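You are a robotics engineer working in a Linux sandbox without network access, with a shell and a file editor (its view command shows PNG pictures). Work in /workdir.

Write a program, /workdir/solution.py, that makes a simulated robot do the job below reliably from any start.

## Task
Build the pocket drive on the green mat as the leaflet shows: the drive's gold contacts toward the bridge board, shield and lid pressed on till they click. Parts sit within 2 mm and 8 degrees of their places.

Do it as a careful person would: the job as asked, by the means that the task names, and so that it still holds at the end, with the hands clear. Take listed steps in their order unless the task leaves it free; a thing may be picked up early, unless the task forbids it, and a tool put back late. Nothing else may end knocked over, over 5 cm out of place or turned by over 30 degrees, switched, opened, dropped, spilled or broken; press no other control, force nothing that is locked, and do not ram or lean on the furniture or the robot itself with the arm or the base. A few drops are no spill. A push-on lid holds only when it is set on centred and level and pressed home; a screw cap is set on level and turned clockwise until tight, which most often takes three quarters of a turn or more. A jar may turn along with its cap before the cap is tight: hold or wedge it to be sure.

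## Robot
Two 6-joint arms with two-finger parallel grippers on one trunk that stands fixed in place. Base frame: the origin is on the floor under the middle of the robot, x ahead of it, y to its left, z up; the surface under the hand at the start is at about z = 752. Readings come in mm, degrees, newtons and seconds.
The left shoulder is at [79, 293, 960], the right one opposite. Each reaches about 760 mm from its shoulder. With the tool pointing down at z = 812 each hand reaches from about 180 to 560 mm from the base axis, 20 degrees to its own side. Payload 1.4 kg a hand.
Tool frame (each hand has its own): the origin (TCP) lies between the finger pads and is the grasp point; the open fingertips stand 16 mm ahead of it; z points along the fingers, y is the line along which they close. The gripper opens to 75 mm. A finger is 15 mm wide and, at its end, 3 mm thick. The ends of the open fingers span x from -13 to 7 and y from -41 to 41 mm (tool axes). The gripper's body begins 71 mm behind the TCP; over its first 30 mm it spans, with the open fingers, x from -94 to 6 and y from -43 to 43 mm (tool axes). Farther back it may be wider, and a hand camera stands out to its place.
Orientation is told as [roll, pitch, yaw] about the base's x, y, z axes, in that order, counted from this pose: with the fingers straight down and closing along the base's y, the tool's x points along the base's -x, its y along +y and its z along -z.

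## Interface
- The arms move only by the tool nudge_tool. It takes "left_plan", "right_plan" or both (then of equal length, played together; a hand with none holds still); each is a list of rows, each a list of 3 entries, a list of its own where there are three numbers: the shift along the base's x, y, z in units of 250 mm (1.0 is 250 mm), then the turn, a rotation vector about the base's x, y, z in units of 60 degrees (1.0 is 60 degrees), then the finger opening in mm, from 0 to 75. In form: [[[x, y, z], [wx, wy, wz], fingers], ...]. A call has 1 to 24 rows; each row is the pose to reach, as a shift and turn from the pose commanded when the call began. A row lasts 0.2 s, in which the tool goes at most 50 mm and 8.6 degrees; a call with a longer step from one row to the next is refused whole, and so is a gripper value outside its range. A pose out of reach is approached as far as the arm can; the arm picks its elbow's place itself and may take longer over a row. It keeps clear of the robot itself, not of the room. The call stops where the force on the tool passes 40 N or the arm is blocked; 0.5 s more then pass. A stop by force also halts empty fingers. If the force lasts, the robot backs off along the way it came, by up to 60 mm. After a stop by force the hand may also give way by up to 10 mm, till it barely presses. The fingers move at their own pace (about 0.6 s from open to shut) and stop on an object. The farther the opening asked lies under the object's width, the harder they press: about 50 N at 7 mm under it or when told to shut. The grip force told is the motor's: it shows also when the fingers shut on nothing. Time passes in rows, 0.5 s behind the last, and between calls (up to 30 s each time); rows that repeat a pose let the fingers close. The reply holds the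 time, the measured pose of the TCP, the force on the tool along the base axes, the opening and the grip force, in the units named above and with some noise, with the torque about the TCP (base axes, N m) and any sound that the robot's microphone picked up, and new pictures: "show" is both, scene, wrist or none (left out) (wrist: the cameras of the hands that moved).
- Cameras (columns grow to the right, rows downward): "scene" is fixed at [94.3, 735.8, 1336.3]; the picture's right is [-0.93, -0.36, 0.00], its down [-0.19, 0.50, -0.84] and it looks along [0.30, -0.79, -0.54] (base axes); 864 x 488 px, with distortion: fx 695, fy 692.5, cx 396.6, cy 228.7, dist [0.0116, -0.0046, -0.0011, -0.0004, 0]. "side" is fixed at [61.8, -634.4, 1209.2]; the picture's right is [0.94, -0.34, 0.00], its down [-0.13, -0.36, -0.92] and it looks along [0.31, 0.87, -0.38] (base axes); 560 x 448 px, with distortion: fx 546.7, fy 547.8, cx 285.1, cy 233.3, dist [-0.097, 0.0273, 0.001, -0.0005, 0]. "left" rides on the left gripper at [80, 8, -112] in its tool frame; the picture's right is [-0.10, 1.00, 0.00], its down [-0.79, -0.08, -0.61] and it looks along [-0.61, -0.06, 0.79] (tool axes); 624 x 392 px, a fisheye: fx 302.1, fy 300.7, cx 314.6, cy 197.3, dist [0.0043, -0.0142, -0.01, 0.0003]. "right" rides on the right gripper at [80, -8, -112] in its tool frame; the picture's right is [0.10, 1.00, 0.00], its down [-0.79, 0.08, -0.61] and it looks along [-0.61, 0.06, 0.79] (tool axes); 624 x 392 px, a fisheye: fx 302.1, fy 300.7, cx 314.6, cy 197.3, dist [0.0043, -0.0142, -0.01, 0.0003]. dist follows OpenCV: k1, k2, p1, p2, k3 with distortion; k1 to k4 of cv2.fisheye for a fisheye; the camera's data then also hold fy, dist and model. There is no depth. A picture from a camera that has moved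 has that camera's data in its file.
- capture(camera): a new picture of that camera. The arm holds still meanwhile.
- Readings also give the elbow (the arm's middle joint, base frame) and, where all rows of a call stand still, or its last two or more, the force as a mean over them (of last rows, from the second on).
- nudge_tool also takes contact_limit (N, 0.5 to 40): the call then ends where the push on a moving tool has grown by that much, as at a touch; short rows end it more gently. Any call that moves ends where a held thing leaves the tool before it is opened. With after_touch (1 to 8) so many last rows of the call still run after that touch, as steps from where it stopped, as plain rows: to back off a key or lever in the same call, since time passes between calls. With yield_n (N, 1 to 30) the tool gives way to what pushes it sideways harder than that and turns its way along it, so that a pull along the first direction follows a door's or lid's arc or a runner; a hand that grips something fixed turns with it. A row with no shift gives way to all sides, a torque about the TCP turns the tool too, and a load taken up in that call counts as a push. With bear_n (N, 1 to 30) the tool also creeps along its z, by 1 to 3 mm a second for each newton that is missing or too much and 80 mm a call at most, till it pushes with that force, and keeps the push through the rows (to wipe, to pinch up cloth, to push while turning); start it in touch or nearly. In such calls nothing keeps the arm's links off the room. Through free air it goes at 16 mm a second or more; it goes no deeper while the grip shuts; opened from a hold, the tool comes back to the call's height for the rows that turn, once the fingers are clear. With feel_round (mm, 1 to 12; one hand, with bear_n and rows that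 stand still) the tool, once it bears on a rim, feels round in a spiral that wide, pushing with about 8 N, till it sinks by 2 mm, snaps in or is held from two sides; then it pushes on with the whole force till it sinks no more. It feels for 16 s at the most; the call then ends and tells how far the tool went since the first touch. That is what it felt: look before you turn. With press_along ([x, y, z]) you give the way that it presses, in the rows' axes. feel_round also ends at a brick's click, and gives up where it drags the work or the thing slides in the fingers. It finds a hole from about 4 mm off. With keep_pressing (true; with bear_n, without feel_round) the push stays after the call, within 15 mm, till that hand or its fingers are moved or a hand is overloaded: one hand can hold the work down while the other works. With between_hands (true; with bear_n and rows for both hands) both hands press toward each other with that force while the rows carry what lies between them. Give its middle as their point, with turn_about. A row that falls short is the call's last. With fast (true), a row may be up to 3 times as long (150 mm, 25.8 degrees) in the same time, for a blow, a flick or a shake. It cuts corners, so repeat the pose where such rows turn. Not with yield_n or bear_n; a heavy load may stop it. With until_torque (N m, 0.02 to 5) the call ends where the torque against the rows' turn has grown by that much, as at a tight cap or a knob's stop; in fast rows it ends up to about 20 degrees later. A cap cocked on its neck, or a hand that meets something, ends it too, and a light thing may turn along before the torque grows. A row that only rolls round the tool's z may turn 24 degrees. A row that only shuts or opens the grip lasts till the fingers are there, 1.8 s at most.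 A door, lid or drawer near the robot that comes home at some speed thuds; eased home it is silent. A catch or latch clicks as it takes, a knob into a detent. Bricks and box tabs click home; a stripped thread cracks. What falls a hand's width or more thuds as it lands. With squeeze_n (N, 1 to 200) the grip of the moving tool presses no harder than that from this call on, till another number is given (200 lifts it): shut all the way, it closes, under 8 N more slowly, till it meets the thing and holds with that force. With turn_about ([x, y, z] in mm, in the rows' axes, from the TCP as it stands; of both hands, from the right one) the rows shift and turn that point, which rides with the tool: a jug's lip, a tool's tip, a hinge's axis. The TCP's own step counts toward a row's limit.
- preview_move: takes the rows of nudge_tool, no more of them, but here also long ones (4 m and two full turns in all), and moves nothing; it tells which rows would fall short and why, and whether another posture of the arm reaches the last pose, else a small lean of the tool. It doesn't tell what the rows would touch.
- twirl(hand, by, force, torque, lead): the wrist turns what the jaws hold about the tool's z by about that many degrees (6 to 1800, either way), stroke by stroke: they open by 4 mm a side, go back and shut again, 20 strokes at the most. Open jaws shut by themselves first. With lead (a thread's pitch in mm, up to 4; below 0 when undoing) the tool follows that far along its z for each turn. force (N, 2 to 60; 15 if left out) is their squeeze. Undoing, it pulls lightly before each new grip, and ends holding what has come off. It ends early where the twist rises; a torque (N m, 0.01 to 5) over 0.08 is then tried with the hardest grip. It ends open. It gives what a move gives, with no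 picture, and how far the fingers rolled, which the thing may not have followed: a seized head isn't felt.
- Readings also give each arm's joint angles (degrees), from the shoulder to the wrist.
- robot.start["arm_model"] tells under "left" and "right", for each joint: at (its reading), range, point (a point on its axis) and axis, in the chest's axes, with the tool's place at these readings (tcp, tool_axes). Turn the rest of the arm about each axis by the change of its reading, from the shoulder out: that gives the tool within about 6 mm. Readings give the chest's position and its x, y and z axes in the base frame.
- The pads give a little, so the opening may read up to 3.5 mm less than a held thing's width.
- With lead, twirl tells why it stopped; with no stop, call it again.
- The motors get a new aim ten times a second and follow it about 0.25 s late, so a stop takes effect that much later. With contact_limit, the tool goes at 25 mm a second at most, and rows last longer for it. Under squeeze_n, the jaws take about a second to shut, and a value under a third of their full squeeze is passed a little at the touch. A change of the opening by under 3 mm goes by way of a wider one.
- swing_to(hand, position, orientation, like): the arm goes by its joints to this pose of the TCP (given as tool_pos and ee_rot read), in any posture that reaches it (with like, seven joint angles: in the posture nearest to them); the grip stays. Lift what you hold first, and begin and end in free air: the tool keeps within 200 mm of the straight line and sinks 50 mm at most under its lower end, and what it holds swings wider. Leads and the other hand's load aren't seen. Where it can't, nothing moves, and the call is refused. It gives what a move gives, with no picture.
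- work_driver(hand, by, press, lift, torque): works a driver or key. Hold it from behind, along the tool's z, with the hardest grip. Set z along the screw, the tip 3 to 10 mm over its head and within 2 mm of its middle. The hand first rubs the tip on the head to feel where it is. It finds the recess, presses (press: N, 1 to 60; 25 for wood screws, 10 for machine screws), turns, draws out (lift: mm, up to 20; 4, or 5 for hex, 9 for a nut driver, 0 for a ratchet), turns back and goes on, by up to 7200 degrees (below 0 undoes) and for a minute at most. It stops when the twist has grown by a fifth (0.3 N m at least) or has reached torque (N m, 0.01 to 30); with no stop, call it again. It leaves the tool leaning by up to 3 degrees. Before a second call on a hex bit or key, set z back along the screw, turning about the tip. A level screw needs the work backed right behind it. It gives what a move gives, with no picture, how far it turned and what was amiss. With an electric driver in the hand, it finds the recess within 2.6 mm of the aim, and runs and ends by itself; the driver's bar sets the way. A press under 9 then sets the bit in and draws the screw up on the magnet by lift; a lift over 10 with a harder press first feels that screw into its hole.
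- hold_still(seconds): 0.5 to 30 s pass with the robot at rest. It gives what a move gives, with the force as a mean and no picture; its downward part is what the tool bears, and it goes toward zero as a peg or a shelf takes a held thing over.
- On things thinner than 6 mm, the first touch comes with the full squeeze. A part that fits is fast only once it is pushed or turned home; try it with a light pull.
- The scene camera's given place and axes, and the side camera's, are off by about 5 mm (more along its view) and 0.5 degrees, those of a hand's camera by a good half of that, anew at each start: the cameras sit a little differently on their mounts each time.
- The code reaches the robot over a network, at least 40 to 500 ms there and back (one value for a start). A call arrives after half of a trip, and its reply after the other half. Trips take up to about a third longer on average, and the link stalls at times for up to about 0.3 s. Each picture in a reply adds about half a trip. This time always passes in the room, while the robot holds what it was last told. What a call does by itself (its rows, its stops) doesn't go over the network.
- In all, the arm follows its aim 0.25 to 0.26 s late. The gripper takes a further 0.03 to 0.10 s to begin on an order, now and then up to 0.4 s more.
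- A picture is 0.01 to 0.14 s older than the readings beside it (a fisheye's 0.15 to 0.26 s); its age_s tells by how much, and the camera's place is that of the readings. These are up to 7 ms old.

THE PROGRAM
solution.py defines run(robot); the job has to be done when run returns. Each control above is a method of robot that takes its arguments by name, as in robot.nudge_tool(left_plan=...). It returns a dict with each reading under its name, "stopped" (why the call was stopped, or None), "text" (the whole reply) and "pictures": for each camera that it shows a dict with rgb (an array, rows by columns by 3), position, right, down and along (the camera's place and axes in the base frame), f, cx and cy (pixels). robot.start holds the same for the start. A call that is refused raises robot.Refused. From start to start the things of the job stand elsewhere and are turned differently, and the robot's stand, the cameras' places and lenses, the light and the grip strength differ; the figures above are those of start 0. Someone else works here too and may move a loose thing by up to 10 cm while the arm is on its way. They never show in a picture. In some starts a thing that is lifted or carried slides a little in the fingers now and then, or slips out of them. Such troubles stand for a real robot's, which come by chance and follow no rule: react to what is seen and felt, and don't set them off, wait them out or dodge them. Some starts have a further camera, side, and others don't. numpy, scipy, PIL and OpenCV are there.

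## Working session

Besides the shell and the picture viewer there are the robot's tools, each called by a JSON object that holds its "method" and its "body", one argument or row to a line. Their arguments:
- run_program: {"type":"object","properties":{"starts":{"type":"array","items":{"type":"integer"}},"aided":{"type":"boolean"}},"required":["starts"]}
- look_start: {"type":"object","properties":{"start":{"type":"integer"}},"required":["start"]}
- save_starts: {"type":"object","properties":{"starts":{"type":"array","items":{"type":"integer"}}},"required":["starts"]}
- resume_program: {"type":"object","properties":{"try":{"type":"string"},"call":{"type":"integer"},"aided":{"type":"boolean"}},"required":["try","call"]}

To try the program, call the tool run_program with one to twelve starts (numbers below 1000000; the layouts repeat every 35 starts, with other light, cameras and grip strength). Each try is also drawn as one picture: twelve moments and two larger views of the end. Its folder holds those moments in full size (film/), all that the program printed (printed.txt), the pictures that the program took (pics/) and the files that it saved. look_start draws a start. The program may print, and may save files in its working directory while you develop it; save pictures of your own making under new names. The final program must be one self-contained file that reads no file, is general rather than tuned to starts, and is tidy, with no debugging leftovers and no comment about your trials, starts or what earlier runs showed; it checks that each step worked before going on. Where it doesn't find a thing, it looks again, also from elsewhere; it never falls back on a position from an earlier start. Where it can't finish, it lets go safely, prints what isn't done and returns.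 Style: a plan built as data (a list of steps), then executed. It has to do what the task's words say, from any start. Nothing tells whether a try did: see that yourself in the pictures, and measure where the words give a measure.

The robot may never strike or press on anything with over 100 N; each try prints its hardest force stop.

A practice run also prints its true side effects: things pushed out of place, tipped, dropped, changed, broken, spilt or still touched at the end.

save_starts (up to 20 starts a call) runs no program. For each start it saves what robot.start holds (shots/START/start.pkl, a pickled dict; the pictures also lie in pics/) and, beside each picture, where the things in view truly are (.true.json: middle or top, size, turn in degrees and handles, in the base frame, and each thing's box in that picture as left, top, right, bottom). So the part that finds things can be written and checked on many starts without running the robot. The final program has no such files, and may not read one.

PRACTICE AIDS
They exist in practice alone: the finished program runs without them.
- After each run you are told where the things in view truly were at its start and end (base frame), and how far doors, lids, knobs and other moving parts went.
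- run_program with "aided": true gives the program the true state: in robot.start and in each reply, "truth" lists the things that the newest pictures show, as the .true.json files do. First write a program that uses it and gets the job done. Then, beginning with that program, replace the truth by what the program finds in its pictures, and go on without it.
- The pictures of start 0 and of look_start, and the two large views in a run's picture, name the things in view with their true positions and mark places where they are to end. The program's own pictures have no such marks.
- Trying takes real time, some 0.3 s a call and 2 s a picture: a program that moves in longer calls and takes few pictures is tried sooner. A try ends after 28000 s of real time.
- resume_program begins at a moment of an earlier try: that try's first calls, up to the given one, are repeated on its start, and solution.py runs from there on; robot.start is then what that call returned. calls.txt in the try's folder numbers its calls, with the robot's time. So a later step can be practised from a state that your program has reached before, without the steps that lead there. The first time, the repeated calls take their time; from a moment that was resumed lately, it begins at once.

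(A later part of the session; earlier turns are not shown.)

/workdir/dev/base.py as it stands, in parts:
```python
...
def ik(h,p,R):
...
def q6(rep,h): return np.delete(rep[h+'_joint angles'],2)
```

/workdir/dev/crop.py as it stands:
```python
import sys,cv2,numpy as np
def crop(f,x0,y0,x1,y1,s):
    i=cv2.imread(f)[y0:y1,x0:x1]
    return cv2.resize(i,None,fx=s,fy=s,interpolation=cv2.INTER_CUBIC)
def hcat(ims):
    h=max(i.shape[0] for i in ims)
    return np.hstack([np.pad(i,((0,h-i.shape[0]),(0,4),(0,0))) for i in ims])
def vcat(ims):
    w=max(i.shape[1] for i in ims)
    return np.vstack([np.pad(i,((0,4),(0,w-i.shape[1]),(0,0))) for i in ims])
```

{"method": "run_program", "body": {
  "starts": [0,14,19,31],
  "aided": true
}}

```text
start 0: the program ran to its end; ended at 159 s after 60 calls; force stops 0; side effects: none; picture: runs/005_start0/film.png
truly, at the start (base frame, mm): lower case half middle [381.0, -3.0, 758.0], turned -84.0 degrees; blue corner bumper middle [455.0, 75.0, 758.0], turned 170.0 degrees; blue corner bumper middle [414.0, 108.0, 758.0], turned 45.0 degrees; blue corner bumper middle [375.0, 150.0, 758.0], turned -99.0 degrees; blue corner bumper middle [292.0, -11.0, 758.0], turned -88.0 degrees; green bridge board middle [270.0, 246.0, 770.0], turned -91.0 degrees; small bare drive middle [340.0, 245.0, 770.0], turned -91.0 degrees; brass chip shield middle [220.0, 248.0, 769.0], turned -91.0 degrees; ribbed case lid middle [472.0, -73.0, 758.0], turned -83.0 degrees; parts board middle [290.0, 247.0, 761.0], turned -91.0 degrees; donor board middle [265.0, -235.0, 770.0], turned -90.0 degrees; board rest middle [265.0, -235.0, 759.0], turned -90.0 degrees; burnt board middle [450.0, -230.0, 756.0], turned -90.0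 degrees; head stack middle [275.0, 423.0, 773.0], turned -90.0 degrees; brass thumb screw middle [240.0, -380.0, 773.0], turned -90.0 degrees; screw rest middle [240.0, -380.0, 759.0], turned -90.0 degrees
truly, at the end (base frame, mm): lower case half middle [381.0, -3.0, 758.0], turned -84.0 degrees; blue corner bumper middle [455.0, 75.0, 758.0], turned 170.0 degrees; blue corner bumper middle [414.0, 108.0, 758.0], turned 45.0 degrees; blue corner bumper middle [375.0, 150.0, 758.0], turned -99.0 degrees; blue corner bumper middle [292.0, -11.0, 758.0], turned -88.0 degrees; green bridge board middle [270.0, 246.0, 770.0], turned -91.0 degrees; small bare drive middle [340.0, 245.0, 770.0], turned -91.0 degrees; brass chip shield middle [220.0, 248.0, 769.0], turned -91.0 degrees; ribbed case lid middle [472.0, -73.0, 758.0], turned -83.0 degrees; head stack middle [275.0, 423.0, 773.0], turned -90.0 degrees; brass thumb screw middle [240.0, -380.0, 773.0], turned -90.0 degrees; blue magnet yoke middle [275.0, 486.0, 769.0], turned -90.0 degrees; screw rest middle [240.0, -380.0, 759.0], turned -90.0 degrees; parts board middle [275.0, 470.0, 764.0], turned -90.0 degrees; clear service cover middle [445.0, 470.0, 773.0], turned -90.0 degrees; donor board middle [265.0, -235.0, 770.0], turned -90.0 degrees
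 -90.3] None
pose t 128.0 cmd [383.1 -27.4 795.3] [ -0.9   6.  -62.3] got [383.7, -27.5, 796.6] [-0.9, 5.9, -62.7] F [-3.0, 2.1, 0.6] w 75.1 0.1 q [47.1, 74.9, 0.0, 28.4, 82.6, 90.7, -15.6] None
pose t 129.7 cmd [373.4  14.6 890. ] [  0.    0.  -54.7] got [374.2, 15.4, 888.8] [0.2, 0.0, -54.9] F [2.5, -3.3, -0.1] w 75.1 0.0 q [43.5, 47.5, 0.0, 58.3, 74.1, 90.2, -11.5] None
pose t 133.4 cmd [383.9  26.8 796.8] [-10.    7.4  41.6] got [382.9, 27.9, 794.9] [-9.8, 7.3, 41.1] F [2.6, -1.6, -0.2] w 75.1 0.0 q [30.6, 39.8, 0.0, 97.0, 36.0, 80.1, 72.9] None
pose t 134.8 cmd [381.4  18.6 804.2] [ 0.   0.  44.8] got [380.8, 17.9, 805.5] [-0.5, 0.1, 44.5] F [-2.4, 2.1, 0.8] w 75.1 0.0 q [35.4, 43.5, 0.0, 85.2, 50.9, 89.8, 80.0] None
pose t 136.8 cmd [359.4   3.4 859.9] [-5.3 -5.7 19.5] got [358.8, 3.3, 858.3] [-5.2, -5.4, 19.8] F [0.3, 0.7, -1.2] w 75.1 0.0 q [40.4, 34.8, 0.0, 86.4, 51.5, 92.1, 59.9] None
pose t 138.8 cmd [398.3   7.7 807.6] [  0.    0.  -14.3] got [398.2, 7.1, 807.6] [0.1, -0.2, -13.8] F [-2.8, 2.2, -0.2] w 75.1 0.1 q [38.6, 56.7, 0.0, 60.1, 63.0, 90.2, 24.8] None
pose t 141.3 cmd [388.4  10.2 798.8] [-2.7 -5.4 40.9] got [387.1, 10.5, 797.3] [-2.6, -5.1, 40.4] F [1.7, -1.6, -1.2] w 75.1 0.1 q [37.5, 43.8, 0.0, 85.8, 46.8, 94.4, 77.7] None
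pose t 142.8 cmd [379.3  14.7 825.2] [ 0.   0.  28.9] got [379.1, 13.5, 825.4] [-0.3, -0.5, 29.2] F [-1.0, 1.5, -0.7] w 75.1 0.1 q [36.7, 44.5, 0.0, 78.4, 56.7, 90.3, 65.9] None
pose t 147.9 cmd [357.7  -3.6 807.1] [   7.8    1.1 -126.9] got [357.2, -2.1, 806.4] [7.6, 1.3, -126.5] F [2.4, -2.0, -0.6] w 75.1 0.0 q [52.5, 38.4, 0.0, 94.7, 40.0, 93.4, -74.3] None
pose t 149.8 cmd [377.2 -20.3 798.7] [   0.     0.  -103.1] got [377.8, -20.8, 799.1] [0.5, 0.0, -103.6] F [-2.4, 2.5, -0.2] w 75.1 0.0 q [49.9, 54.0, 0.0, 67.2, 58.4, 90.3, -53.7] None
pose t 153.8 cmd [374.4 -16.6 837.1] [ 0.5 -8.2 14. ] got [372.7, -16.7, 835.5] [0.9, -7.9, 13.8] F [2.2, -3.1, -0.4] w 75.1 0.0 q [43.3, 45.8, 0.0, 72.6, 58.0, 97.1, 56.9] None
pose t 155.3 cmd [397.4   8.7 799.6] [0.  0.  5.2] got [397.8, 8.7, 802.2] [0.0, -0.4, 5.4] F [-2.6, 1.6, -0.1] w 75.1 0.0 q [37.1, 54.3, 0.0, 65.9, 59.5, 90.3, 42.5] None
go t 157.4 cmd [330. 150. 900.] [0. 0. 0.] got [330.2, 147.9, 900.0] [0.1, -0.3, 0.3] F [3.5, -2.1, 0.6] w 75.1 0.0 q [25.9, 18.9, 0.0, 100.8, 60.1, 90.2, 26.2] None
go t 159.2 cmd [330. 380. 965.] [0. 0. 0.] got [329.1, 381.4, 964.5] [0.5, -0.3, 0.2] F [-2.8, -1.1, -0.4] w 75.1 0.1 q [-14.4, 11.0, 0.0, 96.0, 72.6, 90.4, -14.1] None

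start 14: the program ran to its end; ended at 178 s after 60 calls; force stops 0; side effects: none; picture: runs/005_start14/film.png
truly, at the start (base frame, mm): lower case half middle [379.0, 31.0, 758.0], turned 78.0 degrees; blue corner bumper middle [255.0, 260.0, 758.0], turned -110.0 degrees; blue corner bumper middle [293.0, 92.0, 758.0], turned 39.0 degrees; blue corner bumper middle [426.0, -113.0, 758.0], turned 130.0 degrees; blue corner bumper middle [286.0, 285.0, 758.0], turned -14.0 degrees; green bridge board middle [419.0, 221.0, 770.0], turned -96.0 degrees; small bare drive middle [488.0, 215.0, 770.0], turned -96.0 degrees; brass chip shield middle [369.0, 227.0, 769.0], turned -96.0 degrees; ribbed case lid middle [492.0, 33.0, 758.0], turned -89.0 degrees; donor board middle [315.0, -235.0, 770.0], turned -90.0 degrees; board rest middle [315.0, -235.0, 759.0], turned -90.0 degrees; parts board middle [439.0, 220.0, 761.0], turned -96.0 degrees; head stack middle [325.0, 423.0, 773.0], turned -90.0 degrees; parts board middle [325.0, 470.0, 764.0], turned -90.0 degrees; blue magnet yoke middle [325.0, 486.0, 769.0], turned -90.0 degrees; burnt board middle [500.0, -230.0, 756.0], turned -90.0 degrees
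truly, at the end (base frame, mm): lower case half middle [296.0, 0.0, 758.0], turned 82.0 degrees; blue corner bumper middle [255.0, 260.0, 758.0], turned -110.0 degrees; blue corner bumper middle [293.0, 92.0, 758.0], turned 39.0 degrees; blue corner bumper middle [426.0, -113.0, 758.0], turned 130.0 degrees; blue corner bumper middle [286.0, 285.0, 758.0], turned -14.0 degrees; green bridge board middle [419.0, 221.0, 770.0], turned -96.0 degrees; small bare drive middle [488.0, 215.0, 770.0], turned -96.0 degrees; brass chip shield middle [369.0, 227.0, 769.0], turned -96.0 degrees; ribbed case lid middle [492.0, 33.0, 758.0], turned -89.0 degrees; brass thumb screw middle [290.0, -380.0, 773.0], turned -90.0 degrees; head stack middle [325.0, 423.0, 773.0], turned -90.0 degrees; screw rest middle [290.0, -380.0, 759.0], turned -90.0 degrees; blue magnet yoke middle [325.0, 486.0, 769.0], turned -90.0 degrees; parts board middle [325.0, 470.0, 764.0], turned -90.0 degrees; donor board middle [315.0, -235.0, 770.0], turned -90.0 degrees; silver magnet yoke middle [325.0, 528.0, 771.0], turned -90.0 degrees
se t 141.7 cmd [380.1  26.2 798.2] [  -2.7  -24.3 -142.2] got [381.1, 26.7, 798.4] [-2.4, -23.9, -142.3] F [-2.3, 1.4, 0.3] w 75.0 0.0 q [37.1, 47.3, 0.0, 79.3, 62.5, 67.7, -107.5] None
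pose t 145.3 cmd [372.6  18.  821.7] [  0.    0.  -62.3] got [372.8, 17.6, 822.3] [-0.1, -0.4, -62.5] F [-1.9, 3.3, -0.6] w 75.0 0.2 q [43.9, 49.0, 0.0, 71.0, 59.7, 89.8, -18.6] None
pose t 147.0 cmd [389.9  34.1 808.1] [ -8.8 -11.5 -54.7] got [389.6, 35.3, 806.6] [-8.4, -11.1, -54.9] F [-0.5, 0.3, -1.1] w 75.0 0.2 q [36.2, 43.1, 0.0, 84.7, 44.4, 78.5, -18.8] None
pose t 150.9 cmd [384.9  52.2 796.8] [ 0.   0.  41.6] got [385.0, 51.4, 797.3] [-0.1, 0.2, 41.3] F [-1.0, 0.7, 0.2] w 75.0 0.0 q [31.5, 42.1, 0.0, 89.6, 48.2, 89.8, 72.8] None
pose t 152.8 cmd [316.4   3.4 869.3] [ -0.8 -21.8  44.8] got [315.3, 3.7, 867.2] [-0.5, -21.3, 44.6] F [-0.4, -0.3, -1.4] w 75.0 0.0 q [52.1, 30.4, 0.0, 90.8, 60.8, 111.2, 97.0] None
pose t 155.2 cmd [393.5  38.7 802.5] [ 0.   0.  19.5] got [395.5, 38.1, 803.3] [-0.3, -0.4, 19.9] F [-1.8, 0.5, 0.8] w 75.0 0.0 q [33.3, 47.4, 0.0, 78.3, 53.7, 90.1, 53.2] None
pose t 157.5 cmd [403.2  38.4 807.6] [  1.8   8.8 -14.3] got [410.9, 33.3, 804.4] [1.0, 6.7, -14.1] F [-4.6, 3.3, 1.0] w 75.0 0.1 q [34.7, 64.8, 0.0, 46.7, 75.0, 88.6, 20.5] None
pose t 160.2 cmd [377.3  34.8 840. ] [ 0.   0.  40.9] got [376.7, 35.1, 838.8] [0.3, 0.2, 40.9] F [2.5, -1.1, -0.1] w 75.0 0.1 q [34.0, 39.1, 0.0, 84.5, 56.7, 89.9, 74.8] None
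pose t 162.2 cmd [392.   45.1 796. ] [10.7 -2.3 28.9] got [392.9, 43.1, 797.1] [10.2, -2.3, 29.5] F [-3.2, 1.9, 0.5] w 75.0 0.1 q [34.8, 54.1, 0.0, 67.9, 66.2, 96.5, 65.0] None
pose t 167.5 cmd [361.7  26.  807.1] [   0.     0.  -126.9] got [361.4, 27.1, 806.6] [-0.3, 0.2, -126.7] F [1.5, -1.8, -0.2] w 75.0 0.0 q [48.3, 40.1, 0.0, 90.8, 49.4, 90.2, -78.3] None
pose t 169.6 cmd [391.2  31.7 839.5] [  -7.7   -3.1 -103.1] got [392.7, 31.0, 839.7] [-7.0, -2.9, -103.5] F [-2.1, 2.6, 0.9] w 75.0 0.0 q [41.8, 49.7, 0.0, 65.6, 69.6, 84.1, -62.1] None
pose t 173.9 cmd [398.5  26.9 798.2] [ 0.  0. 14.] got [397.1, 26.1, 797.4] [0.1, 0.5, 13.8] F [-0.6, 1.1, -0.5] w 75.0 0.1 q [34.6, 51.6, 0.0, 72.3, 56.5, 89.7, 48.4] None
go t 176.2 cmd [330. 150. 900.] [0. 0. 0.] got [331.0, 150.6, 899.5] [0.0, 0.2, 0.3] F [2.1, -1.7, -0.7] w 75.0 0.0 q [25.3, 19.2, 0.0, 100.6, 60.4, 90.0, 25.7] None
go t 178.2 cmd [330. 380. 965.] [0. 0. 0.] got [329.4, 380.2, 965.8] [0.5, 0.1, 0.0] F [-0.7, -0.6, -0.1] w 75.0 0.1 q [-14.1, 11.2, 0.0, 95.5, 73.3, 90.5, -14.0] None

start 19: the program ran to its end; ended at 191 s after 60 calls; force stops 0; side effects: none; picture: runs/005_start19/film.png
truly, at the start (base frame, mm): lower case half middle [386.0, -25.0, 758.0], turned 116.0 degrees; blue corner bumper middle [673.0, 206.0, 758.0], turned -128.0 degrees; blue corner bumper middle [434.0, 240.0, 758.0], turned -102.0 degrees; blue corner bumper middle [349.0, 66.0, 758.0], turned -12.0 degrees; blue corner bumper middle [478.0, -63.0, 758.0], turned 146.0 degrees; green bridge board middle [463.0, 136.0, 770.0], turned -77.0 degrees; small bare drive middle [531.0, 152.0, 770.0], turned -77.0 degrees; brass chip shield middle [414.0, 126.0, 769.0], turned -77.0 degrees; ribbed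 case lid middle [555.0, -34.0, 758.0], turned -106.0 degrees; head stack middle [425.0, 323.0, 773.0], turned -90.0 degrees; parts board middle [482.0, 141.0, 761.0], turned -77.0 degrees; parts board middle [425.0, 370.0, 764.0], turned -90.0 degrees; blue magnet yoke middle [425.0, 386.0, 769.0], turned -90.0 degrees; silver magnet yoke middle [425.0, 428.0, 771.0], turned -90.0 degrees; donor board middle [415.0, -335.0, 770.0], turned -90.0 degrees; board rest middle [415.0, -335.0, 759.0], turned -90.0 degrees
truly, at the end (base frame, mm): lower case half middle [386.0, -25.0, 758.0], turned 116.0 degrees; blue corner bumper middle [673.0, 206.0, 758.0], turned -128.0 degrees; blue corner bumper middle [434.0, 240.0, 758.0], turned -102.0 degrees; blue corner bumper middle [349.0, 66.0, 758.0], turned -12.0 degrees; blue corner bumper middle [478.0, -63.0, 758.0], turned 146.0 degrees; green bridge board middle [463.0, 136.0, 770.0], turned -77.0 degrees; small bare drive middle [531.0, 152.0, 770.0], turned -77.0 degrees; brass chip shield middle [414.0, 126.0, 769.0], turned -77.0 degrees; ribbed case lid middle [555.0, -34.0, 758.0], turned -106.0 degrees; donor board middle [415.0, -335.0, 770.0], turned -90.0 degrees; blue magnet yoke middle [425.0, 386.0, 769.0], turned -90.0 degrees; brass thumb screw middle [390.0, -480.0, 773.0], turned -90.0 degrees; head stack middle [425.0, 323.0, 773.0], turned -90.0 degrees; silver magnet yoke middle [425.0, 428.0, 771.0], turned -90.0 degrees; parts board middle [425.0, 370.0, 764.0], turned -90.0 degrees; board rest middle [415.0, -335.0, 759.0], turned -90.0 degrees
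se t 152.1 cmd [396.9 -21.9 808.1] [ -8.8 -11.5 -54.7] got [396.0, -20.9, 806.0] [-8.6, -11.3, -55.1] F [2.5, -2.2, -0.3] w 74.9 0.1 q [41.0, 52.0, 0.0, 68.6, 50.5, 78.9, -14.1] None
pose t 156.2 cmd [380.5 -10.6 829.3] [ 0.   0.  41.6] got [379.9, -11.6, 827.6] [-0.2, 0.1, 41.2] F [2.6, -1.5, -0.2] w 74.9 0.1 q [38.6, 46.2, 0.0, 74.9, 58.8, 89.8, 79.8] None
pose t 158.4 cmd [373.8 -15.3 804.2] [ -0.8 -21.8  44.8] got [372.4, -16.4, 806.2] [-0.9, -21.5, 44.7] F [1.2, -0.9, 0.5] w 74.9 0.0 q [47.9, 45.6, 0.0, 79.9, 54.6, 111.5, 92.5] None
pose t 161.0 cmd [400.5 -17.3 802.5] [ 0.   0.  19.5] got [401.3, -18.0, 803.3] [-0.2, -0.5, 19.7] F [-3.5, 2.4, -0.7] w 74.9 0.1 q [38.5, 57.0, 0.0, 60.5, 62.0, 90.3, 58.2] None
pose t 163.2 cmd [375.4 -23.5 840. ] [-2.7 -5.4 40.9] got [374.7, -23.4, 838.8] [-2.4, -5.3, 40.5] F [2.8, -2.0, 0.4] w 74.9 0.1 q [42.1, 43.2, 0.0, 76.7, 57.0, 94.9, 82.4] None
pose t 165.2 cmd [395.8  -3.9 796. ] [ 0.   0.  28.9] got [396.8, -4.2, 797.4] [0.0, -0.5, 29.3] F [-3.0, 2.1, 0.3] w 74.9 0.0 q [37.2, 52.8, 0.0, 69.9, 57.1, 90.5, 66.5] None
pose t 170.8 cmd [362.7 -25.6 807.1] [   7.8    1.1 -126.9] got [362.1, -24.6, 805.2] [7.6, 1.4, -126.8] F [1.0, -2.0, 0.0] w 74.9 0.0 q [53.8, 42.5, 0.0, 87.6, 43.0, 93.5, -73.3] None
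pose t 173.1 cmd [385.9 -26.4 839.5] [   0.     0.  -103.1] got [386.8, -26.6, 840.6] [0.4, -0.2, -103.5] F [-1.3, 2.9, 0.1] w 74.9 0.0 q [49.4, 54.4, 0.0, 56.7, 68.5, 90.1, -54.1] None
pose t 177.7 cmd [400.5 -30.6 798.2] [ 0.5 -8.2 14. ] got [399.1, -30.6, 796.5] [0.9, -7.9, 13.7] F [2.6, -3.4, -0.2] w 74.9 0.1 q [42.4, 56.0, 0.0, 63.1, 57.2, 97.0, 55.9] None
pose t 179.7 cmd [402.4 -13.3 799.6] [0.  0.  5.2] got [403.7, -13.8, 800.1] [-0.2, -0.3, 5.3] F [0.5, -0.3, -0.2] w 74.9 0.1 q [38.7, 59.7, 0.0, 56.1, 63.9, 90.1, 44.0] None
pose t 182.2 cmd [349.1 -29.6 859.9] [ -0.4 -11.8  41.9] got [347.6, -29.9, 858.0] [-0.3, -11.6, 41.8] F [0.7, -0.2, -1.4] w 74.9 0.0 q [47.7, 40.3, 0.0, 76.7, 62.7, 101.6, 89.4] None
pose t 185.4 cmd [400.2 -34.5 801.6] [  0.    0.  -19.7] got [400.5, -35.0, 802.7] [0.0, -0.5, -19.7] F [-2.9, 1.7, 0.7] w 74.9 0.2 q [42.6, 67.8, 0.0, 39.7, 72.1, 90.2, 22.9] None
go t 188.2 cmd [330. 150. 900.] [0. 0. 0.] got [331.4, 149.3, 898.4] [0.0, -0.1, 0.2] F [1.5, -0.7, 0.5] w 74.9 0.0 q [25.5, 19.2, 0.0, 100.8, 59.9, 90.0, 25.7] None
go t 190.4 cmd [330. 380. 965.] [0. 0. 0.] got [329.2, 381.5, 965.5] [0.3, 0.0, 0.2] F [-2.9, -0.2, -0.6] w 74.9 0.0 q [-14.5, 11.2, 0.0, 95.5, 73.2, 90.2, -14.3] None

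start 31: the program ran to its end; ended at 183 s after 60 calls; force stops 0; side effects: none; picture: runs/005_start31/film.png
truly, at the start (base frame, mm): lower case half middle [272.0, -28.0, 758.0], turned 74.0 degrees; blue corner bumper middle [313.0, 115.0, 758.0], turned -178.0 degrees; blue corner bumper middle [414.0, 32.0, 758.0], turned -96.0 degrees; blue corner bumper middle [262.0, 61.0, 758.0], turned -29.0 degrees; blue corner bumper middle [462.0, 20.0, 758.0], turned -113.0 degrees; green bridge board middle [427.0, 143.0, 770.0], turned -78.0 degrees; small bare drive middle [495.0, 158.0, 770.0], turned -78.0 degrees; brass chip shield middle [378.0, 133.0, 769.0], turned -78.0 degrees; ribbed case lid middle [445.0, -95.0, 758.0], turned -46.0 degrees; parts board middle [446.0, 148.0, 761.0], turned -78.0 degrees; head stack middle [325.0, 373.0, 773.0], turned -90.0 degrees; donor board middle [315.0, -285.0, 770.0], turned -90.0 degrees; board rest middle [315.0, -285.0, 759.0], turned -90.0 degrees; parts board middle [325.0, 420.0, 764.0], turned -90.0 degrees; blue magnet yoke middle [325.0, 436.0, 769.0], turned -90.0 degrees; silver magnet yoke middle [325.0, 478.0, 771.0], turned -90.0 degrees
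truly, at the end (base frame, mm): lower case half middle [272.0, -28.0, 758.0], turned 74.0 degrees; blue corner bumper middle [313.0, 115.0, 758.0], turned -178.0 degrees; blue corner bumper middle [414.0, 32.0, 758.0], turned -96.0 degrees; blue corner bumper middle [262.0, 61.0, 758.0], turned -29.0 degrees; blue corner bumper middle [462.0, 20.0, 758.0], turned -113.0 degrees; green bridge board middle [427.0, 143.0, 770.0], turned -78.0 degrees; small bare drive middle [495.0, 158.0, 770.0], turned -78.0 degrees; brass chip shield middle [378.0, 133.0, 769.0], turned -78.0 degrees; ribbed case lid middle [445.0, -95.0, 758.0], turned -46.0 degrees; head stack middle [325.0, 373.0, 773.0], turned -90.0 degrees; brass thumb screw middle [290.0, -430.0, 773.0], turned -90.0 degrees; blue magnet yoke middle [325.0, 436.0, 769.0], turned -90.0 degrees; parts board middle [325.0, 420.0, 764.0], turned -90.0 degrees; donor board middle [315.0, -285.0, 770.0], turned -90.0 degrees; screw rest middle [290.0, -430.0, 759.0], turned -90.0 degrees; silver magnet yoke middle [325.0, 478.0, 771.0], turned -90.0 degrees
 cmd [273.1 -32.8 798.2] [  -2.7  -24.3 -142.2] got [274.9, -32.3, 798.6] [-7.6, -24.2, -129.4] F [0.6, -0.6, 1.0] w 75.3 0.1 q [52.5, 40.3, 0.0, 92.0, 50.0, 64.8, -79.0] None
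pose t 149.4 cmd [265.6 -41.  821.7] [  0.    0.  -62.3] got [265.9, -40.9, 820.9] [-0.2, -1.1, -51.4] F [-1.0, 0.8, -0.9] w 75.3 0.0 q [58.1, 43.4, 0.0, 81.2, 54.2, 89.9, 6.7] None
pose t 151.3 cmd [282.9 -24.9 808.1] [ -8.8 -11.5 -54.7] got [284.0, -23.4, 806.4] [-10.6, -10.4, -43.4] F [0.8, -2.1, -1.1] w 75.3 0.0 q [50.6, 34.7, 0.0, 100.0, 33.7, 80.8, 7.2] None
pose t 155.4 cmd [277.9  -6.8 796.8] [ 0.   0.  41.6] got [279.6, -7.3, 796.2] [0.0, -0.9, 52.4] F [0.9, -1.2, -1.0] w 75.3 0.0 q [48.3, 32.5, 0.0, 106.4, 41.2, 90.9, 100.7] None
pose t 157.5 cmd [250.4 -21.6 859.9] [-5.3 -5.7 19.5] got [251.2, -22.3, 859.3] [-6.1, -5.4, 31.1] F [0.3, 0.4, -0.8] w 75.3 0.0 q [54.8, 22.2, 0.0, 105.7, 45.7, 94.9, 85.4] None
pose t 159.9 cmd [289.3 -17.3 807.6] [  0.    0.  -14.3] got [290.4, -16.2, 807.9] [0.2, -1.3, -2.7] F [-2.6, 2.3, 0.5] w 75.3 0.0 q [49.7, 40.4, 0.0, 89.7, 49.1, 91.1, 46.9] None
pose t 162.8 cmd [279.4 -14.8 798.8] [-2.7 -5.4 40.9] got [278.8, -13.3, 797.9] [-3.4, -5.5, 51.8] F [0.7, -0.9, 0.6] w 75.3 0.0 q [51.3, 31.1, 0.0, 107.7, 39.2, 96.1, 102.9] None
pose t 164.7 cmd [270.3 -10.3 825.2] [ 0.   0.  28.9] got [271.6, -9.0, 824.6] [0.1, -1.1, 40.6] F [0.4, 0.3, -1.0] w 75.3 0.1 q [49.4, 30.0, 0.0, 102.8, 47.2, 91.1, 90.0] None
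pose t 169.6 cmd [248.7 -28.6 807.1] [   7.8    1.1 -126.9] got [252.2, -25.8, 807.8] [7.7, -2.1, -102.0] F [1.7, -2.5, -1.3] w 75.3 0.1 q [65.6, 34.4, 0.0, 100.4, 38.9, 94.9, -36.5] None
pose t 171.8 cmd [268.2 -45.3 798.7] [   0.     0.  -103.1] got [271.8, -44.2, 801.1] [0.5, -0.1, -79.1] F [-1.3, 3.6, 0.7] w 75.3 0.1 q [60.5, 46.9, 0.0, 80.0, 52.9, 90.4, -18.6] None
pose t 176.3 cmd [265.4 -41.6 837.1] [ 0.5 -8.2 14. ] got [268.3, -40.2, 837.2] [-2.9, -7.6, 38.2] F [1.4, -1.7, -0.4] w 75.3 0.0 q [55.5, 31.0, 0.0, 97.4, 49.2, 97.8, 93.4] None
pose t 178.2 cmd [288.4 -16.3 799.6] [0.  0.  5.2] got [291.7, -13.7, 802.7] [0.2, -0.3, 29.7] F [-0.8, 0.2, 0.3] w 75.3 0.0 q [47.4, 37.4, 0.0, 96.5, 46.3, 90.3, 77.1] None
go t 180.7 cmd [330. 150. 900.] [0. 0. 0.] got [332.4, 151.4, 900.1] [0.3, -0.3, 25.0] F [0.3, -1.1, -1.2] w 75.3 0.0 q [22.8, 16.8, 0.0, 103.5, 59.7, 90.4, 47.8] None
go t 182.8 cmd [330. 380. 965.] [0. 0. 0.] got [332.3, 382.7, 967.1] [0.6, -0.5, 25.0] F [-1.4, -0.7, -2.1] w 75.3 0.1 q [-17.7, 11.9, 0.0, 94.3, 73.4, 90.7, 7.3] None
```

```bash
ls /workdir/runs
```

```text
003_start3
004_start0
005_start0
005_start14
005_start19
005_start31
```

```bash
cd /workdir; ls -l --time-style=full-iso runs/005_start*/{solution.py,log.pkl} | cut -c30-; python3 - <<'E'
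import pickle,sys
sys.path.insert(0,'dev')
from base import *
import collections
for s in (0,14,19,31):
    log=pickle.load(open(f'runs/005_start{s}/log.pkl','rb'))
    prev=None
    for l in log[1:]:
        r=l['rep']; h=l['hand']
        ex=[x for x in r['text'].split('\n') if not x.startswith(('clock','left_','right_','chest','left joints','right joints'))]
        d=np.linalg.norm(l['cmd_p']-r[h+'_tool_pos']); 
        if ex or r['stopped']: print(s,h,ex,r['stopped'],ik(h,l['cmd_p'],l['cmd_R']).round(0),q6(r,h))
        c=[t['centre'] for t in r.get('truth',[]) if t['name']=='lower case half']
        if c and prev and c!=prev: print(s,'case moved',r['clock'],prev,c,h,r[h+'_tool_pos'])
        if c: prev=c
print([k for k in r])
E
```

```text
5354 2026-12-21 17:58:50.149150840 +0000 runs/005_start0/log.pkl
4562 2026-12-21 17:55:31.504154002 +0000 runs/005_start0/solution.py
5203 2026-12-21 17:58:56.381151054 +0000 runs/005_start14/log.pkl
4562 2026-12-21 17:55:33.038529376 +0000 runs/005_start14/solution.py
5407 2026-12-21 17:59:06.717151411 +0000 runs/005_start19/log.pkl
4562 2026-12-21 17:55:32.432864624 +0000 runs/005_start19/solution.py
5697 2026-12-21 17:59:01.533151232 +0000 runs/005_start31/log.pkl
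4562 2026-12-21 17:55:33.276057183 +0000 runs/005_start31/solution.py
14 case moved 11.0 [[379.0, 31.0, 758.0]] [[296.0, 0.0, 758.0]] right [391.0, 21.3, 805.9]
31 right ["right hand out of reach, approached as far as the arm can: row 4 (row 4: the arm would meet the robot's body; short by 4.0 mm and 5.0 degrees)"] None [ 66.  26. 116.  32. 100. -57.] [ 62.9  31.  108.1  37.9  96.1 -47.5]
31 left ["left hand out of reach, approached as far as the arm can: row 15 (row 15: the arm would meet the robot's body; short by 0.0 mm and 4.0 degrees)"] None [ 65.  40.  92.  48.  90. -73.] [ 64.1  41.   89.7  47.8  89.4 -61.8]
31 left ["left hand out of reach, approached as far as the arm can: row 19 (row 19: the arm would meet the robot's body; short by 1.0 mm and 5.0 degrees)"] None [ 68.  32. 105.  37.  95. -59.] [ 65.6  34.4 100.4  38.9  94.9 -36.5]
['stopped', 'text', 'clock', 'left_tool_pos', 'left_ee_rot', 'left_force', 'left_torque', 'left_gripper_width', 'left_grip_force', 'left_joint angles', 'left_elbow', 'right_tool_pos', 'right_ee_rot', 'right_force', 'right_torque', 'right_gripper_width', 'right_grip_force', 'right_joint angles', 'right_elbow', "left joints allow a turn about the tool's z of", 'chest position', 'chest axes', 'truth', 'pictures']
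```

```bash
cd /workdir; mkdir -p src; cat > src/a_geom.py <<'E'
"""Builds the pocket drive: bridge board, shield, four bumpers, drive and lid go onto the lower case half."""
import math
from dataclasses import dataclass

import cv2
import numpy as np
from scipy.spatial.transform import Rotation

cv2.setNumThreads(1)

# ---------------------------------------------------------------- poses (4 x 4, mm and degrees)

inv = np.linalg.inv
norm = np.linalg.norm


def rot(vector):
    return Rotation.from_rotvec(np.radians(vector)).as_matrix()


def pose(shift=(0, 0, 0), turn=(0, 0, 0)):
    T = np.eye(4)
    T[:3, :3] = turn if np.ndim(turn) == 2 else rot(turn)
    T[:3, 3] = shift
    return T


def flat(x, y, z, yaw=0.0):
    return pose((x, y, z), (0, 0, yaw))


def from_six(six):
    return pose(six[:3], six[3:])


def to_six(T):
    return np.r_[T[:3, 3], Rotation.from_matrix(T[:3, :3]).as_rotvec(degrees=True)]


def carry(T, points):
    return np.asarray(points, float) @ T[:3, :3].T + T[:3, 3]


def moved(T, shift):
    return pose(T[:3, 3] + shift, T[:3, :3])


def yaw_of(T):
    return math.degrees(math.atan2(T[1, 0] - T[0, 1], T[0, 0] + T[1, 1]))


def tilt_of(T):
    return math.degrees(math.acos(min(1.0, max(-1.0, T[2, 2]))))


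def wrap(angle, period=360.0):
    return (angle + period / 2) % period - period / 2


def spread(*sigmas):
    """Information matrix of independent errors with these standard deviations."""
    return np.diag(1.0 / np.square(np.array(sigmas, float)))


E
cat > src/b_vision.py <<'E'
# ---------------------------------------------------------------- pictures and model fitting

class View:
    """One picture with its lens and the camera pose that came with it."""

    def __init__(self, picture):
        self.rgb = np.ascontiguousarray(picture["rgb"][..., :3])
        self.height, self.width = self.rgb.shape[:2]
        self.focal = np.array([picture["f"], picture.get("fy", picture["f"])], float)
        self.centre = np.array([picture["cx"], picture["cy"]], float)
        self.dist = np.array(picture.get("dist", np.zeros(5)), float)
        self.fisheye = picture.get("model") == "fisheye"
        axes = np.column_stack([picture[k] for k in ("right", "down", "along")])
        self.told = pose(picture["position"], Rotation.from_matrix(axes).as_matrix())

    def _bend(self, angle):
        k, a2 = self.dist, angle * angle
        return 1 + a2 * (k[0] + a2 * (k[1] + a2 * (k[2] + a2 * k[3])))

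    def _warp(self, xy):
        k1, k2, p1, p2, k3 = self.dist
        x, y = xy[..., 0], xy[..., 1]
        r2 = x * x + y * y
        gain = 1 + r2 * (k1 + r2 * (k2 + r2 * k3))
        return np.stack([x * gain + 2 * p1 * x * y + p2 * (r2 + 2 * x * x),
                         y * gain + 2 * p2 * x * y + p1 * (r2 + 2 * y * y)], -1)

    def project(self, points):
        """Pixels of points given in the camera's frame."""
        xy, z = points[..., :2], points[..., 2]
        if self.fisheye:
            r = np.hypot(xy[..., 0], xy[..., 1]) + 1e-6
            angle = np.minimum(np.arctan2(r, z), 1.4)
            xy = xy * (angle * self._bend(angle) / r)[..., None]
        else:
            xy = self._warp(np.clip(xy / np.maximum(z, 1.0)[..., None], -1.2, 1.2))
        return xy * self.focal + self.centre

    def rays(self, pixels):
        bent = (np.asarray(pixels, float) - self.centre) / self.focal
        if self.fisheye:
            r = np.hypot(bent[..., 0], bent[..., 1]) + 1e-9
            angle = r
            for _ in range(4):
                angle = r / self._bend(angle)
            return np.concatenate([bent * (np.sin(angle) / r)[..., None], np.cos(angle)[..., None]], -1)
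        xy = bent
        for _ in range(5):
            xy = xy + bent - self._warp(xy)
        return np.concatenate([xy, np.ones_like(xy[..., :1])], -1)

    def inside(self, pixels, border=2):
        u, v = pixels[..., 0], pixels[..., 1]
        ok = (u >= border) & (v >= border) & (u < self.width - border) & (v < self.height - border)
        if self.fisheye:
            ok &= np.hypot(u - self.centre[0], v - self.centre[1]) < 0.48 * self.width
        return ok

    def on_plane(self, camera, pixels, height):
        """Where the rays of these pixels meet a level plane."""
        rays = self.rays(pixels) @ camera[:3, :3].T
        return camera[:3, 3] + rays * ((height - camera[2, 3]) / np.minimum(rays[..., 2:], -1e-3))


def rect(x0, x1, y0, y1, radius=0.0):
    x0, x1, y0, y1 = min(x0, x1), max(x0, x1), min(y0, y1), max(y0, y1)
    corners = [(x1 - radius, y1 - radius), (x0 + radius, y1 - radius),
               (x0 + radius, y0 + radius), (x1 - radius, y0 + radius)]
    steps = (0, 30, 60, 90) if radius else (0,)
    return np.array([(x + radius * math.cos(math.radians(90 * i + a)), y + radius * math.sin(math.radians(90 * i + a)))
                     for i, (x, y) in enumerate(corners) for a in steps])


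def disc(x, y, radius):
    angles = np.radians(np.arange(15, 360, 30))
    return np.column_stack([x + radius * np.cos(angles), y + radius * np.sin(angles)])


@dataclass
class Block:
    """An upright prism; `top` tapers it, `hole` makes it a ring."""
    stuff: str
    outline: np.ndarray
    z0: float
    z1: float
    top: np.ndarray = None
    hole: np.ndarray = None


class Shape:
    """Blocks cut into level slices, so that drawing from the bottom up hides what has to be hidden."""

    def __init__(self, blocks):
        self.blocks = blocks
        self.names = ["ground"]
        faces = []
        levels = sorted({round(z, 3) for b in blocks for z in (b.z0, b.z1)})
        for block in blocks:
            top = block.outline if block.top is None else block.top
            rings = [(block.outline, top)] + ([] if block.hole is None else [(block.hole[::-1],) * 2])
            cuts = [z for z in levels if block.z0 - 1e-3 <= z <= block.z1 + 1e-3]
            for low, high in zip(cuts, cuts[1:]):
                for foot, head in rings:
                    under, over = (self._ring(foot + (head - foot) * (z - block.z0) / (block.z1 - block.z0), z)
                                   for z in (low, high))
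                    for i in range(len(foot)):
                        quad = np.array([under[i - 1], under[i], over[i], over[i - 1]])
                        normal = np.cross(quad[1] - quad[0], quad[3] - quad[0])
                        side = round(math.atan2(normal[1], normal[0]) / (math.pi / 2)) % 4
                        faces.append(([quad], normal / norm(normal), high, f"{block.stuff} side {side}"))
            faces.append(([self._ring(head, block.z1) for _, head in rings], np.array([0, 0, 1.0]),
                          block.z1 + 0.002, f"{block.stuff} top {block.z1:.1f}"))
        self.names += sorted({f[3] for f in faces})
        self.label = np.array([self.names.index(f[3]) for f in faces] + [0])
        self.normal = np.array([f[1] for f in faces])
        self.middle = np.array([f[0][0].mean(0) for f in faces])
        self.rank = np.array([f[2] for f in faces])
        self.span = np.array([(f[0][0][:, 2].min(), f[0][0][:, 2].max()) for f in faces])
        points, self.loops, count = [], [], 0
        for face in faces:
            self.loops.append([])
            for loop in face[0]:
                points.append(self._dense(loop))
                self.loops[-1].append(slice(count, count + len(points[-1])))
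                count += len(points[-1])
        self.points = np.vstack(points)

    @staticmethod
    def _ring(outline, z):
        return np.column_stack([outline, np.full(len(outline), z)])

    @staticmethod
    def _dense(loop):
        return np.vstack([np.linspace(a, b, int(norm(b - a) / 9) + 1, endpoint=False)
                          for a, b in zip(loop, np.roll(loop, -1, 0))])

    def draw(self, view, T, box, zoom):
        """Numbers of the faces in drawing order for each sample of the box, and that order."""
        eye = inv(T)[:3, 3] - self.middle
        front = np.flatnonzero((eye * self.normal).sum(1) > 0)
        order = front[np.lexsort((-norm(eye[front], axis=1), self.rank[front]))]
        pixels = (view.project(carry(T, self.points)) - box[:2] + 0.5) * zoom - 0.5
        fixed = np.round(pixels * 16).astype(np.int32)
        canvas = np.zeros((box[3] * zoom, box[2] * zoom), np.uint16)
        for number, face in enumerate(order, 1):
            cv2.fillPoly(canvas, [fixed[s] for s in self.loops[face]], number, cv2.LINE_8, 4)
        return canvas, np.r_[-1, order]

    def cover(self, view, T, grow=0):
        canvas, _ = self.draw(view, T, np.array([0, 0, view.width, view.height]), 1)
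        return cv2.dilate((canvas > 0).astype(np.uint8), np.ones((2 * grow + 1,) * 2, np.uint8)) > 0


@dataclass
class Fit:
    T: np.ndarray
    info: np.ndarray
    misfit: float = 1.0
    seen: float = 0.0
    colours: dict = None
    cost: float = 1e9
    noise: float = 1e9


def compare(view, shape, T, blur, hidden, tile, sharp=0.9):
    """Draws the shape with the face colours that suit the picture best, and gives the misfit and its slope."""
    pixels = view.project(carry(T, shape.points))
    share = view.inside(pixels).mean()
    pad = 3 + 2 * blur
    low = np.maximum(pixels.min(0) - pad, 0).astype(int)
    size = (np.minimum(pixels.max(0) + pad, (view.width, view.height)) - low).astype(int) + 1
    if share < 0.15 or size.min() < 6:
        return None
    tiles = np.maximum(np.round(size / tile), 1).astype(int)
    edge = -(-size // tiles)
    w, h = edge * tiles
    box = np.r_[low, w, h]
    zoom = 2 if blur > 1.5 else 4 if w * h > 9000 else 6
    canvas, order = shape.draw(view, T, box, zoom)
    used, compact = np.unique(shape.label[order], return_inverse=True)
    cells = (np.arange(h * zoom)[:, None] // zoom * w + np.arange(w * zoom) // zoom) * len(used)
    cover = np.bincount((cells + compact[canvas]).ravel(), minlength=w * h * len(used))
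    cover = cover.reshape(h, w, -1).astype(np.float32) / zoom ** 2
    if len(used) < 2:
        return None
    cover = cv2.GaussianBlur(cover, (0, 0), math.hypot(blur, sharp))

    u, v = np.meshgrid(np.arange(w) + low[0], np.arange(h) + low[1])
    valid = view.inside(np.dstack([u, v]))
    u, v = np.minimum(u, view.width - 1), np.minimum(v, view.height - 1)
    if hidden is not None:
        valid &= ~hidden[v, u]
    mass = cv2.GaussianBlur(valid.astype(np.float32), (0, 0), blur)
    image = cv2.GaussianBlur(view.rgb[v, u] * valid[..., None].astype(np.float32), (0, 0), blur)
    image /= np.maximum(mass, 1e-3)[..., None]
    du, dv = (cv2.Sobel(cover, -1, i, 1 - i, ksize=1, scale=0.5) for i in (1, 0))
    near = np.einsum("ijk,ijk->ij", du, du) + np.einsum("ijk,ijk->ij", dv, dv) > (0.012 / (blur + 1)) ** 2
    weight = near * valid * np.clip(2 * mass - 1, 0, 1)
    if weight.sum() < 40:
        return None

    # Each pixel moves with the point of the uppermost face around it.
    uppermost = cv2.dilate(canvas[zoom // 2::zoom, zoom // 2::zoom], np.ones((5, 5), np.uint8))
    face = order[uppermost][near]
    eye = inv(T)
    rays = view.rays(np.column_stack([u[near], v[near]])) @ eye[:3, :3].T
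    slant = np.minimum((rays * shape.normal[face]).sum(1), -1e-4)
    z = eye[2, 3] + rays[:, 2] * ((shape.middle[face] - eye[:3, 3]) * shape.normal[face]).sum(1) / slant
    z = np.where(face < 0, shape.span.mean(), np.clip(z, *shape.span[face].T))
    points = eye[:3, 3] + rays * ((z - eye[2, 3]) / np.minimum(rays[:, 2], -1e-3))[:, None]
    seen_at = carry(T, points)
    origin = view.project(seen_at)
    shifts = np.stack([view.project(seen_at + 0.01 * T[:3, k]) - origin for k in range(3)], 1) * 100
    flow = np.zeros((h, w, 2, 6), np.float32)
    flow[near] = np.concatenate([shifts.transpose(0, 2, 1),
                                 np.radians(np.cross(points[:, None], shifts.transpose(0, 2, 1)))], -1)

    def split(a):
        a = a.reshape(tiles[1], edge[1], tiles[0], edge[0], -1).transpose(0, 2, 1, 3, 4)
        return a.reshape(tiles.prod(), edge.prod(), -1)

    busy = split(weight).sum((1, 2)) > 3
    A, du, dv, image, flow, base = (split(a)[busy].astype(np.float32) for a in (cover, du, dv, image, flow, weight))
    weight, ridge, white = base, 1.5 * np.eye(len(used), dtype=np.float32), np.eye(3, dtype=np.float32)
    for _ in range(3):
        Aw = (A * weight).transpose(0, 2, 1)
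        gram, pull = Aw @ A, Aw @ image
        mean = (image * weight).sum((0, 1)) / weight.sum()
        overall = np.linalg.solve(gram.sum(0) + 0.1 * ridge, pull.sum(0) + 0.1 * ridge[0, 0] * mean)
        colours = np.linalg.solve(gram + ridge, pull + ridge @ overall)
        rest = image - A @ colours
        scatter = (rest * weight).reshape(-1, 3).T @ rest.reshape(-1, 3) / weight.sum()
        white = np.linalg.cholesky(inv(scatter + np.eye(3) * (1 + 0.03 * np.trace(scatter)))).astype(np.float32)
        weight = base / (1 + np.square(rest @ white).sum(-1, keepdims=True) / 8)
    colours, odd = colours @ white, rest @ white
    slope = -((du @ colours)[..., None] * flow[:, :, None, :6] + (dv @ colours)[..., None] * flow[:, :, None, 6:])
    slope = slope.reshape(len(A), -1, 18)
    slope -= A @ np.linalg.solve(gram + ridge, Aw @ slope)
    slope = slope.reshape(-1, 6)
    scaled = slope * np.repeat(weight.ravel(), 3)[:, None] / (12 * (blur ** 2 + sharp ** 2))
    plain = image - (image * base).sum(1, keepdims=True) / base.sum(1, keepdims=True)
    fit = Fit(T, (scaled.T @ slope).astype(float),
              misfit=float(np.sqrt((rest ** 2 * base).sum() / (plain ** 2 * base).sum())),
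              seen=float(share * base.sum() / near.sum()),
              colours={shape.names[k]: (c, float(n)) for k, c, n in zip(used, overall, (A * base).sum((0, 1)))},
              noise=float(np.sqrt((rest ** 2 * base).sum() / base.sum() / 3)))
    return fit, (scaled.T @ odd.ravel()).astype(float)


def refine(view, shape, guess, prior, hidden=None, blurs=(2.5, 1.2, 0.6), tile=24, start=None):
    """Pose of the shape in the camera's frame; `prior` tells how firmly the guess holds, in the shape's axes."""
    T, fit = guess if start is None else start, None
    for blur in blurs:
        for _ in range(7):
            result = compare(view, shape, T, blur, hidden, tile * max(1.0, blur / 1.2))
            if result is None:
                return None
            fit, pull = result
            step = np.linalg.solve(fit.info + prior, pull - prior @ to_six(inv(guess) @ T))
            change = np.abs(view.project(carry(T @ from_six(step), shape.points[::7]))
                            - view.project(carry(T, shape.points[::7]))).max()
            T = T @ from_six(step * min(1.0, 2 * (blur + 0.5) / max(change, 1e-6)))
            if change < 0.15 * blur:
                break
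    fit.T = T
    return fit


E
cat > dev/lib.py <<'E'
import sys,os,glob,pickle,json,time
os.environ.setdefault('OPENBLAS_NUM_THREADS','1')
for _f in sorted(glob.glob('/workdir/src/[a-z]_*.py')): exec(compile(open(_f).read(),_f,'exec'))
sys.path.insert(0,'/workdir/dev')
from crop import hcat,vcat
def loadpic(path):
    path=path[:-4] if path.endswith('.png') else path
    d=json.load(open(path+'.json')); d['rgb']=cv2.imread(path+'.png')[...,::-1]
    return View(d)
def overlay(view,items,s=5,pad=10,box=None,plain=False):
    px=np.vstack([view.project(carry(T,sh.points)) for sh,T in items])
    lo=np.maximum(px.min(0)-pad,0).astype(int); hi=np.minimum(px.max(0)+pad,(view.width,view.height)).astype(int)
    if box is not None: lo,hi=np.array(box[:2]),np.array(box[2:])
    im=cv2.resize(view.rgb[lo[1]:hi[1],lo[0]:hi[0],::-1],None,fx=s,fy=s,interpolation=cv2.INTER_CUBIC)
    if plain: return im
    for sh,T in items:
        c,o=sh.draw(view,T,np.r_[lo,hi-lo],s); l=sh.label[o][c]
        e=np.zeros(l.shape,bool); e[:-1]|=l[1:]!=l[:-1]; e[:,:-1]|=l[:,1:]!=l[:,:-1]
        im[e]=(0,0,255)
    return im
def rectify(view,T,x0,x1,y0,y1,z,s):
    X,Y=np.meshgrid(np.arange(x0,x1,1/s)+.5/s,np.arange(y1,y0,-1/s)-.5/s)
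    px=view.project(carry(T,np.dstack([X,Y,np.full_like(X,z)]))).astype(np.float32)
    return cv2.remap(view.rgb[...,::-1],px[...,0],px[...,1],cv2.INTER_CUBIC)
np.set_printoptions(suppress=True,precision=2,linewidth=170)
E
cat > dev/t1.py <<'E'
from lib import *
def case_shape(p=None):
    B=[Block('case',rect(-55,55,-32,32,3),0,1.5),Block('case',rect(-55,55,-32,32,3),1.5,4.5,hole=rect(-53.3,53.3,-30.3,30.3,1.3))]
    return Shape(B)
sh=case_shape()
ims=[]
for n in ('009','016','006'):
    v=loadpic(f'/workdir/runs/004_start0/pics/{n}_right')
    T=inv(v.told)@flat(381,-3,752,-84)
    t=time.time(); f=refine(v,sh,T,spread(20,20,10,5,5,10),blurs=(8,4,2,1,.6)); 
    print(time.time()-t,to_six(inv(T)@f.T),f.misfit,f.seen,np.sqrt(np.diag(inv(f.info))))
    ims.append(hcat([overlay(v,[(sh,T)],2),overlay(v,[(sh,f.T)],3)]))
cv2.imwrite('/workdir/view/s1.png',vcat(ims))
E
cd dev; python3 t1.py
```

```text
1.4242291450500488 [ 9.02  3.24  4.6  -1.75 -2.52 -0.71] 0.36015626788139343 1.0 [0.08 0.05 0.1  0.14 0.26 0.09]
1.4608399868011475 [ 2.41  5.87  3.17 -1.04 -1.93  0.25] 0.3822002708911896 0.7922232599544237 [0.08 0.02 0.06 0.2  0.08 0.03]
1.0654633045196533 [ 9.52  3.14  4.35 -1.83 -2.21 -0.66] 0.3513121008872986 1.0 [0.08 0.06 0.13 0.15 0.24 0.09]
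```

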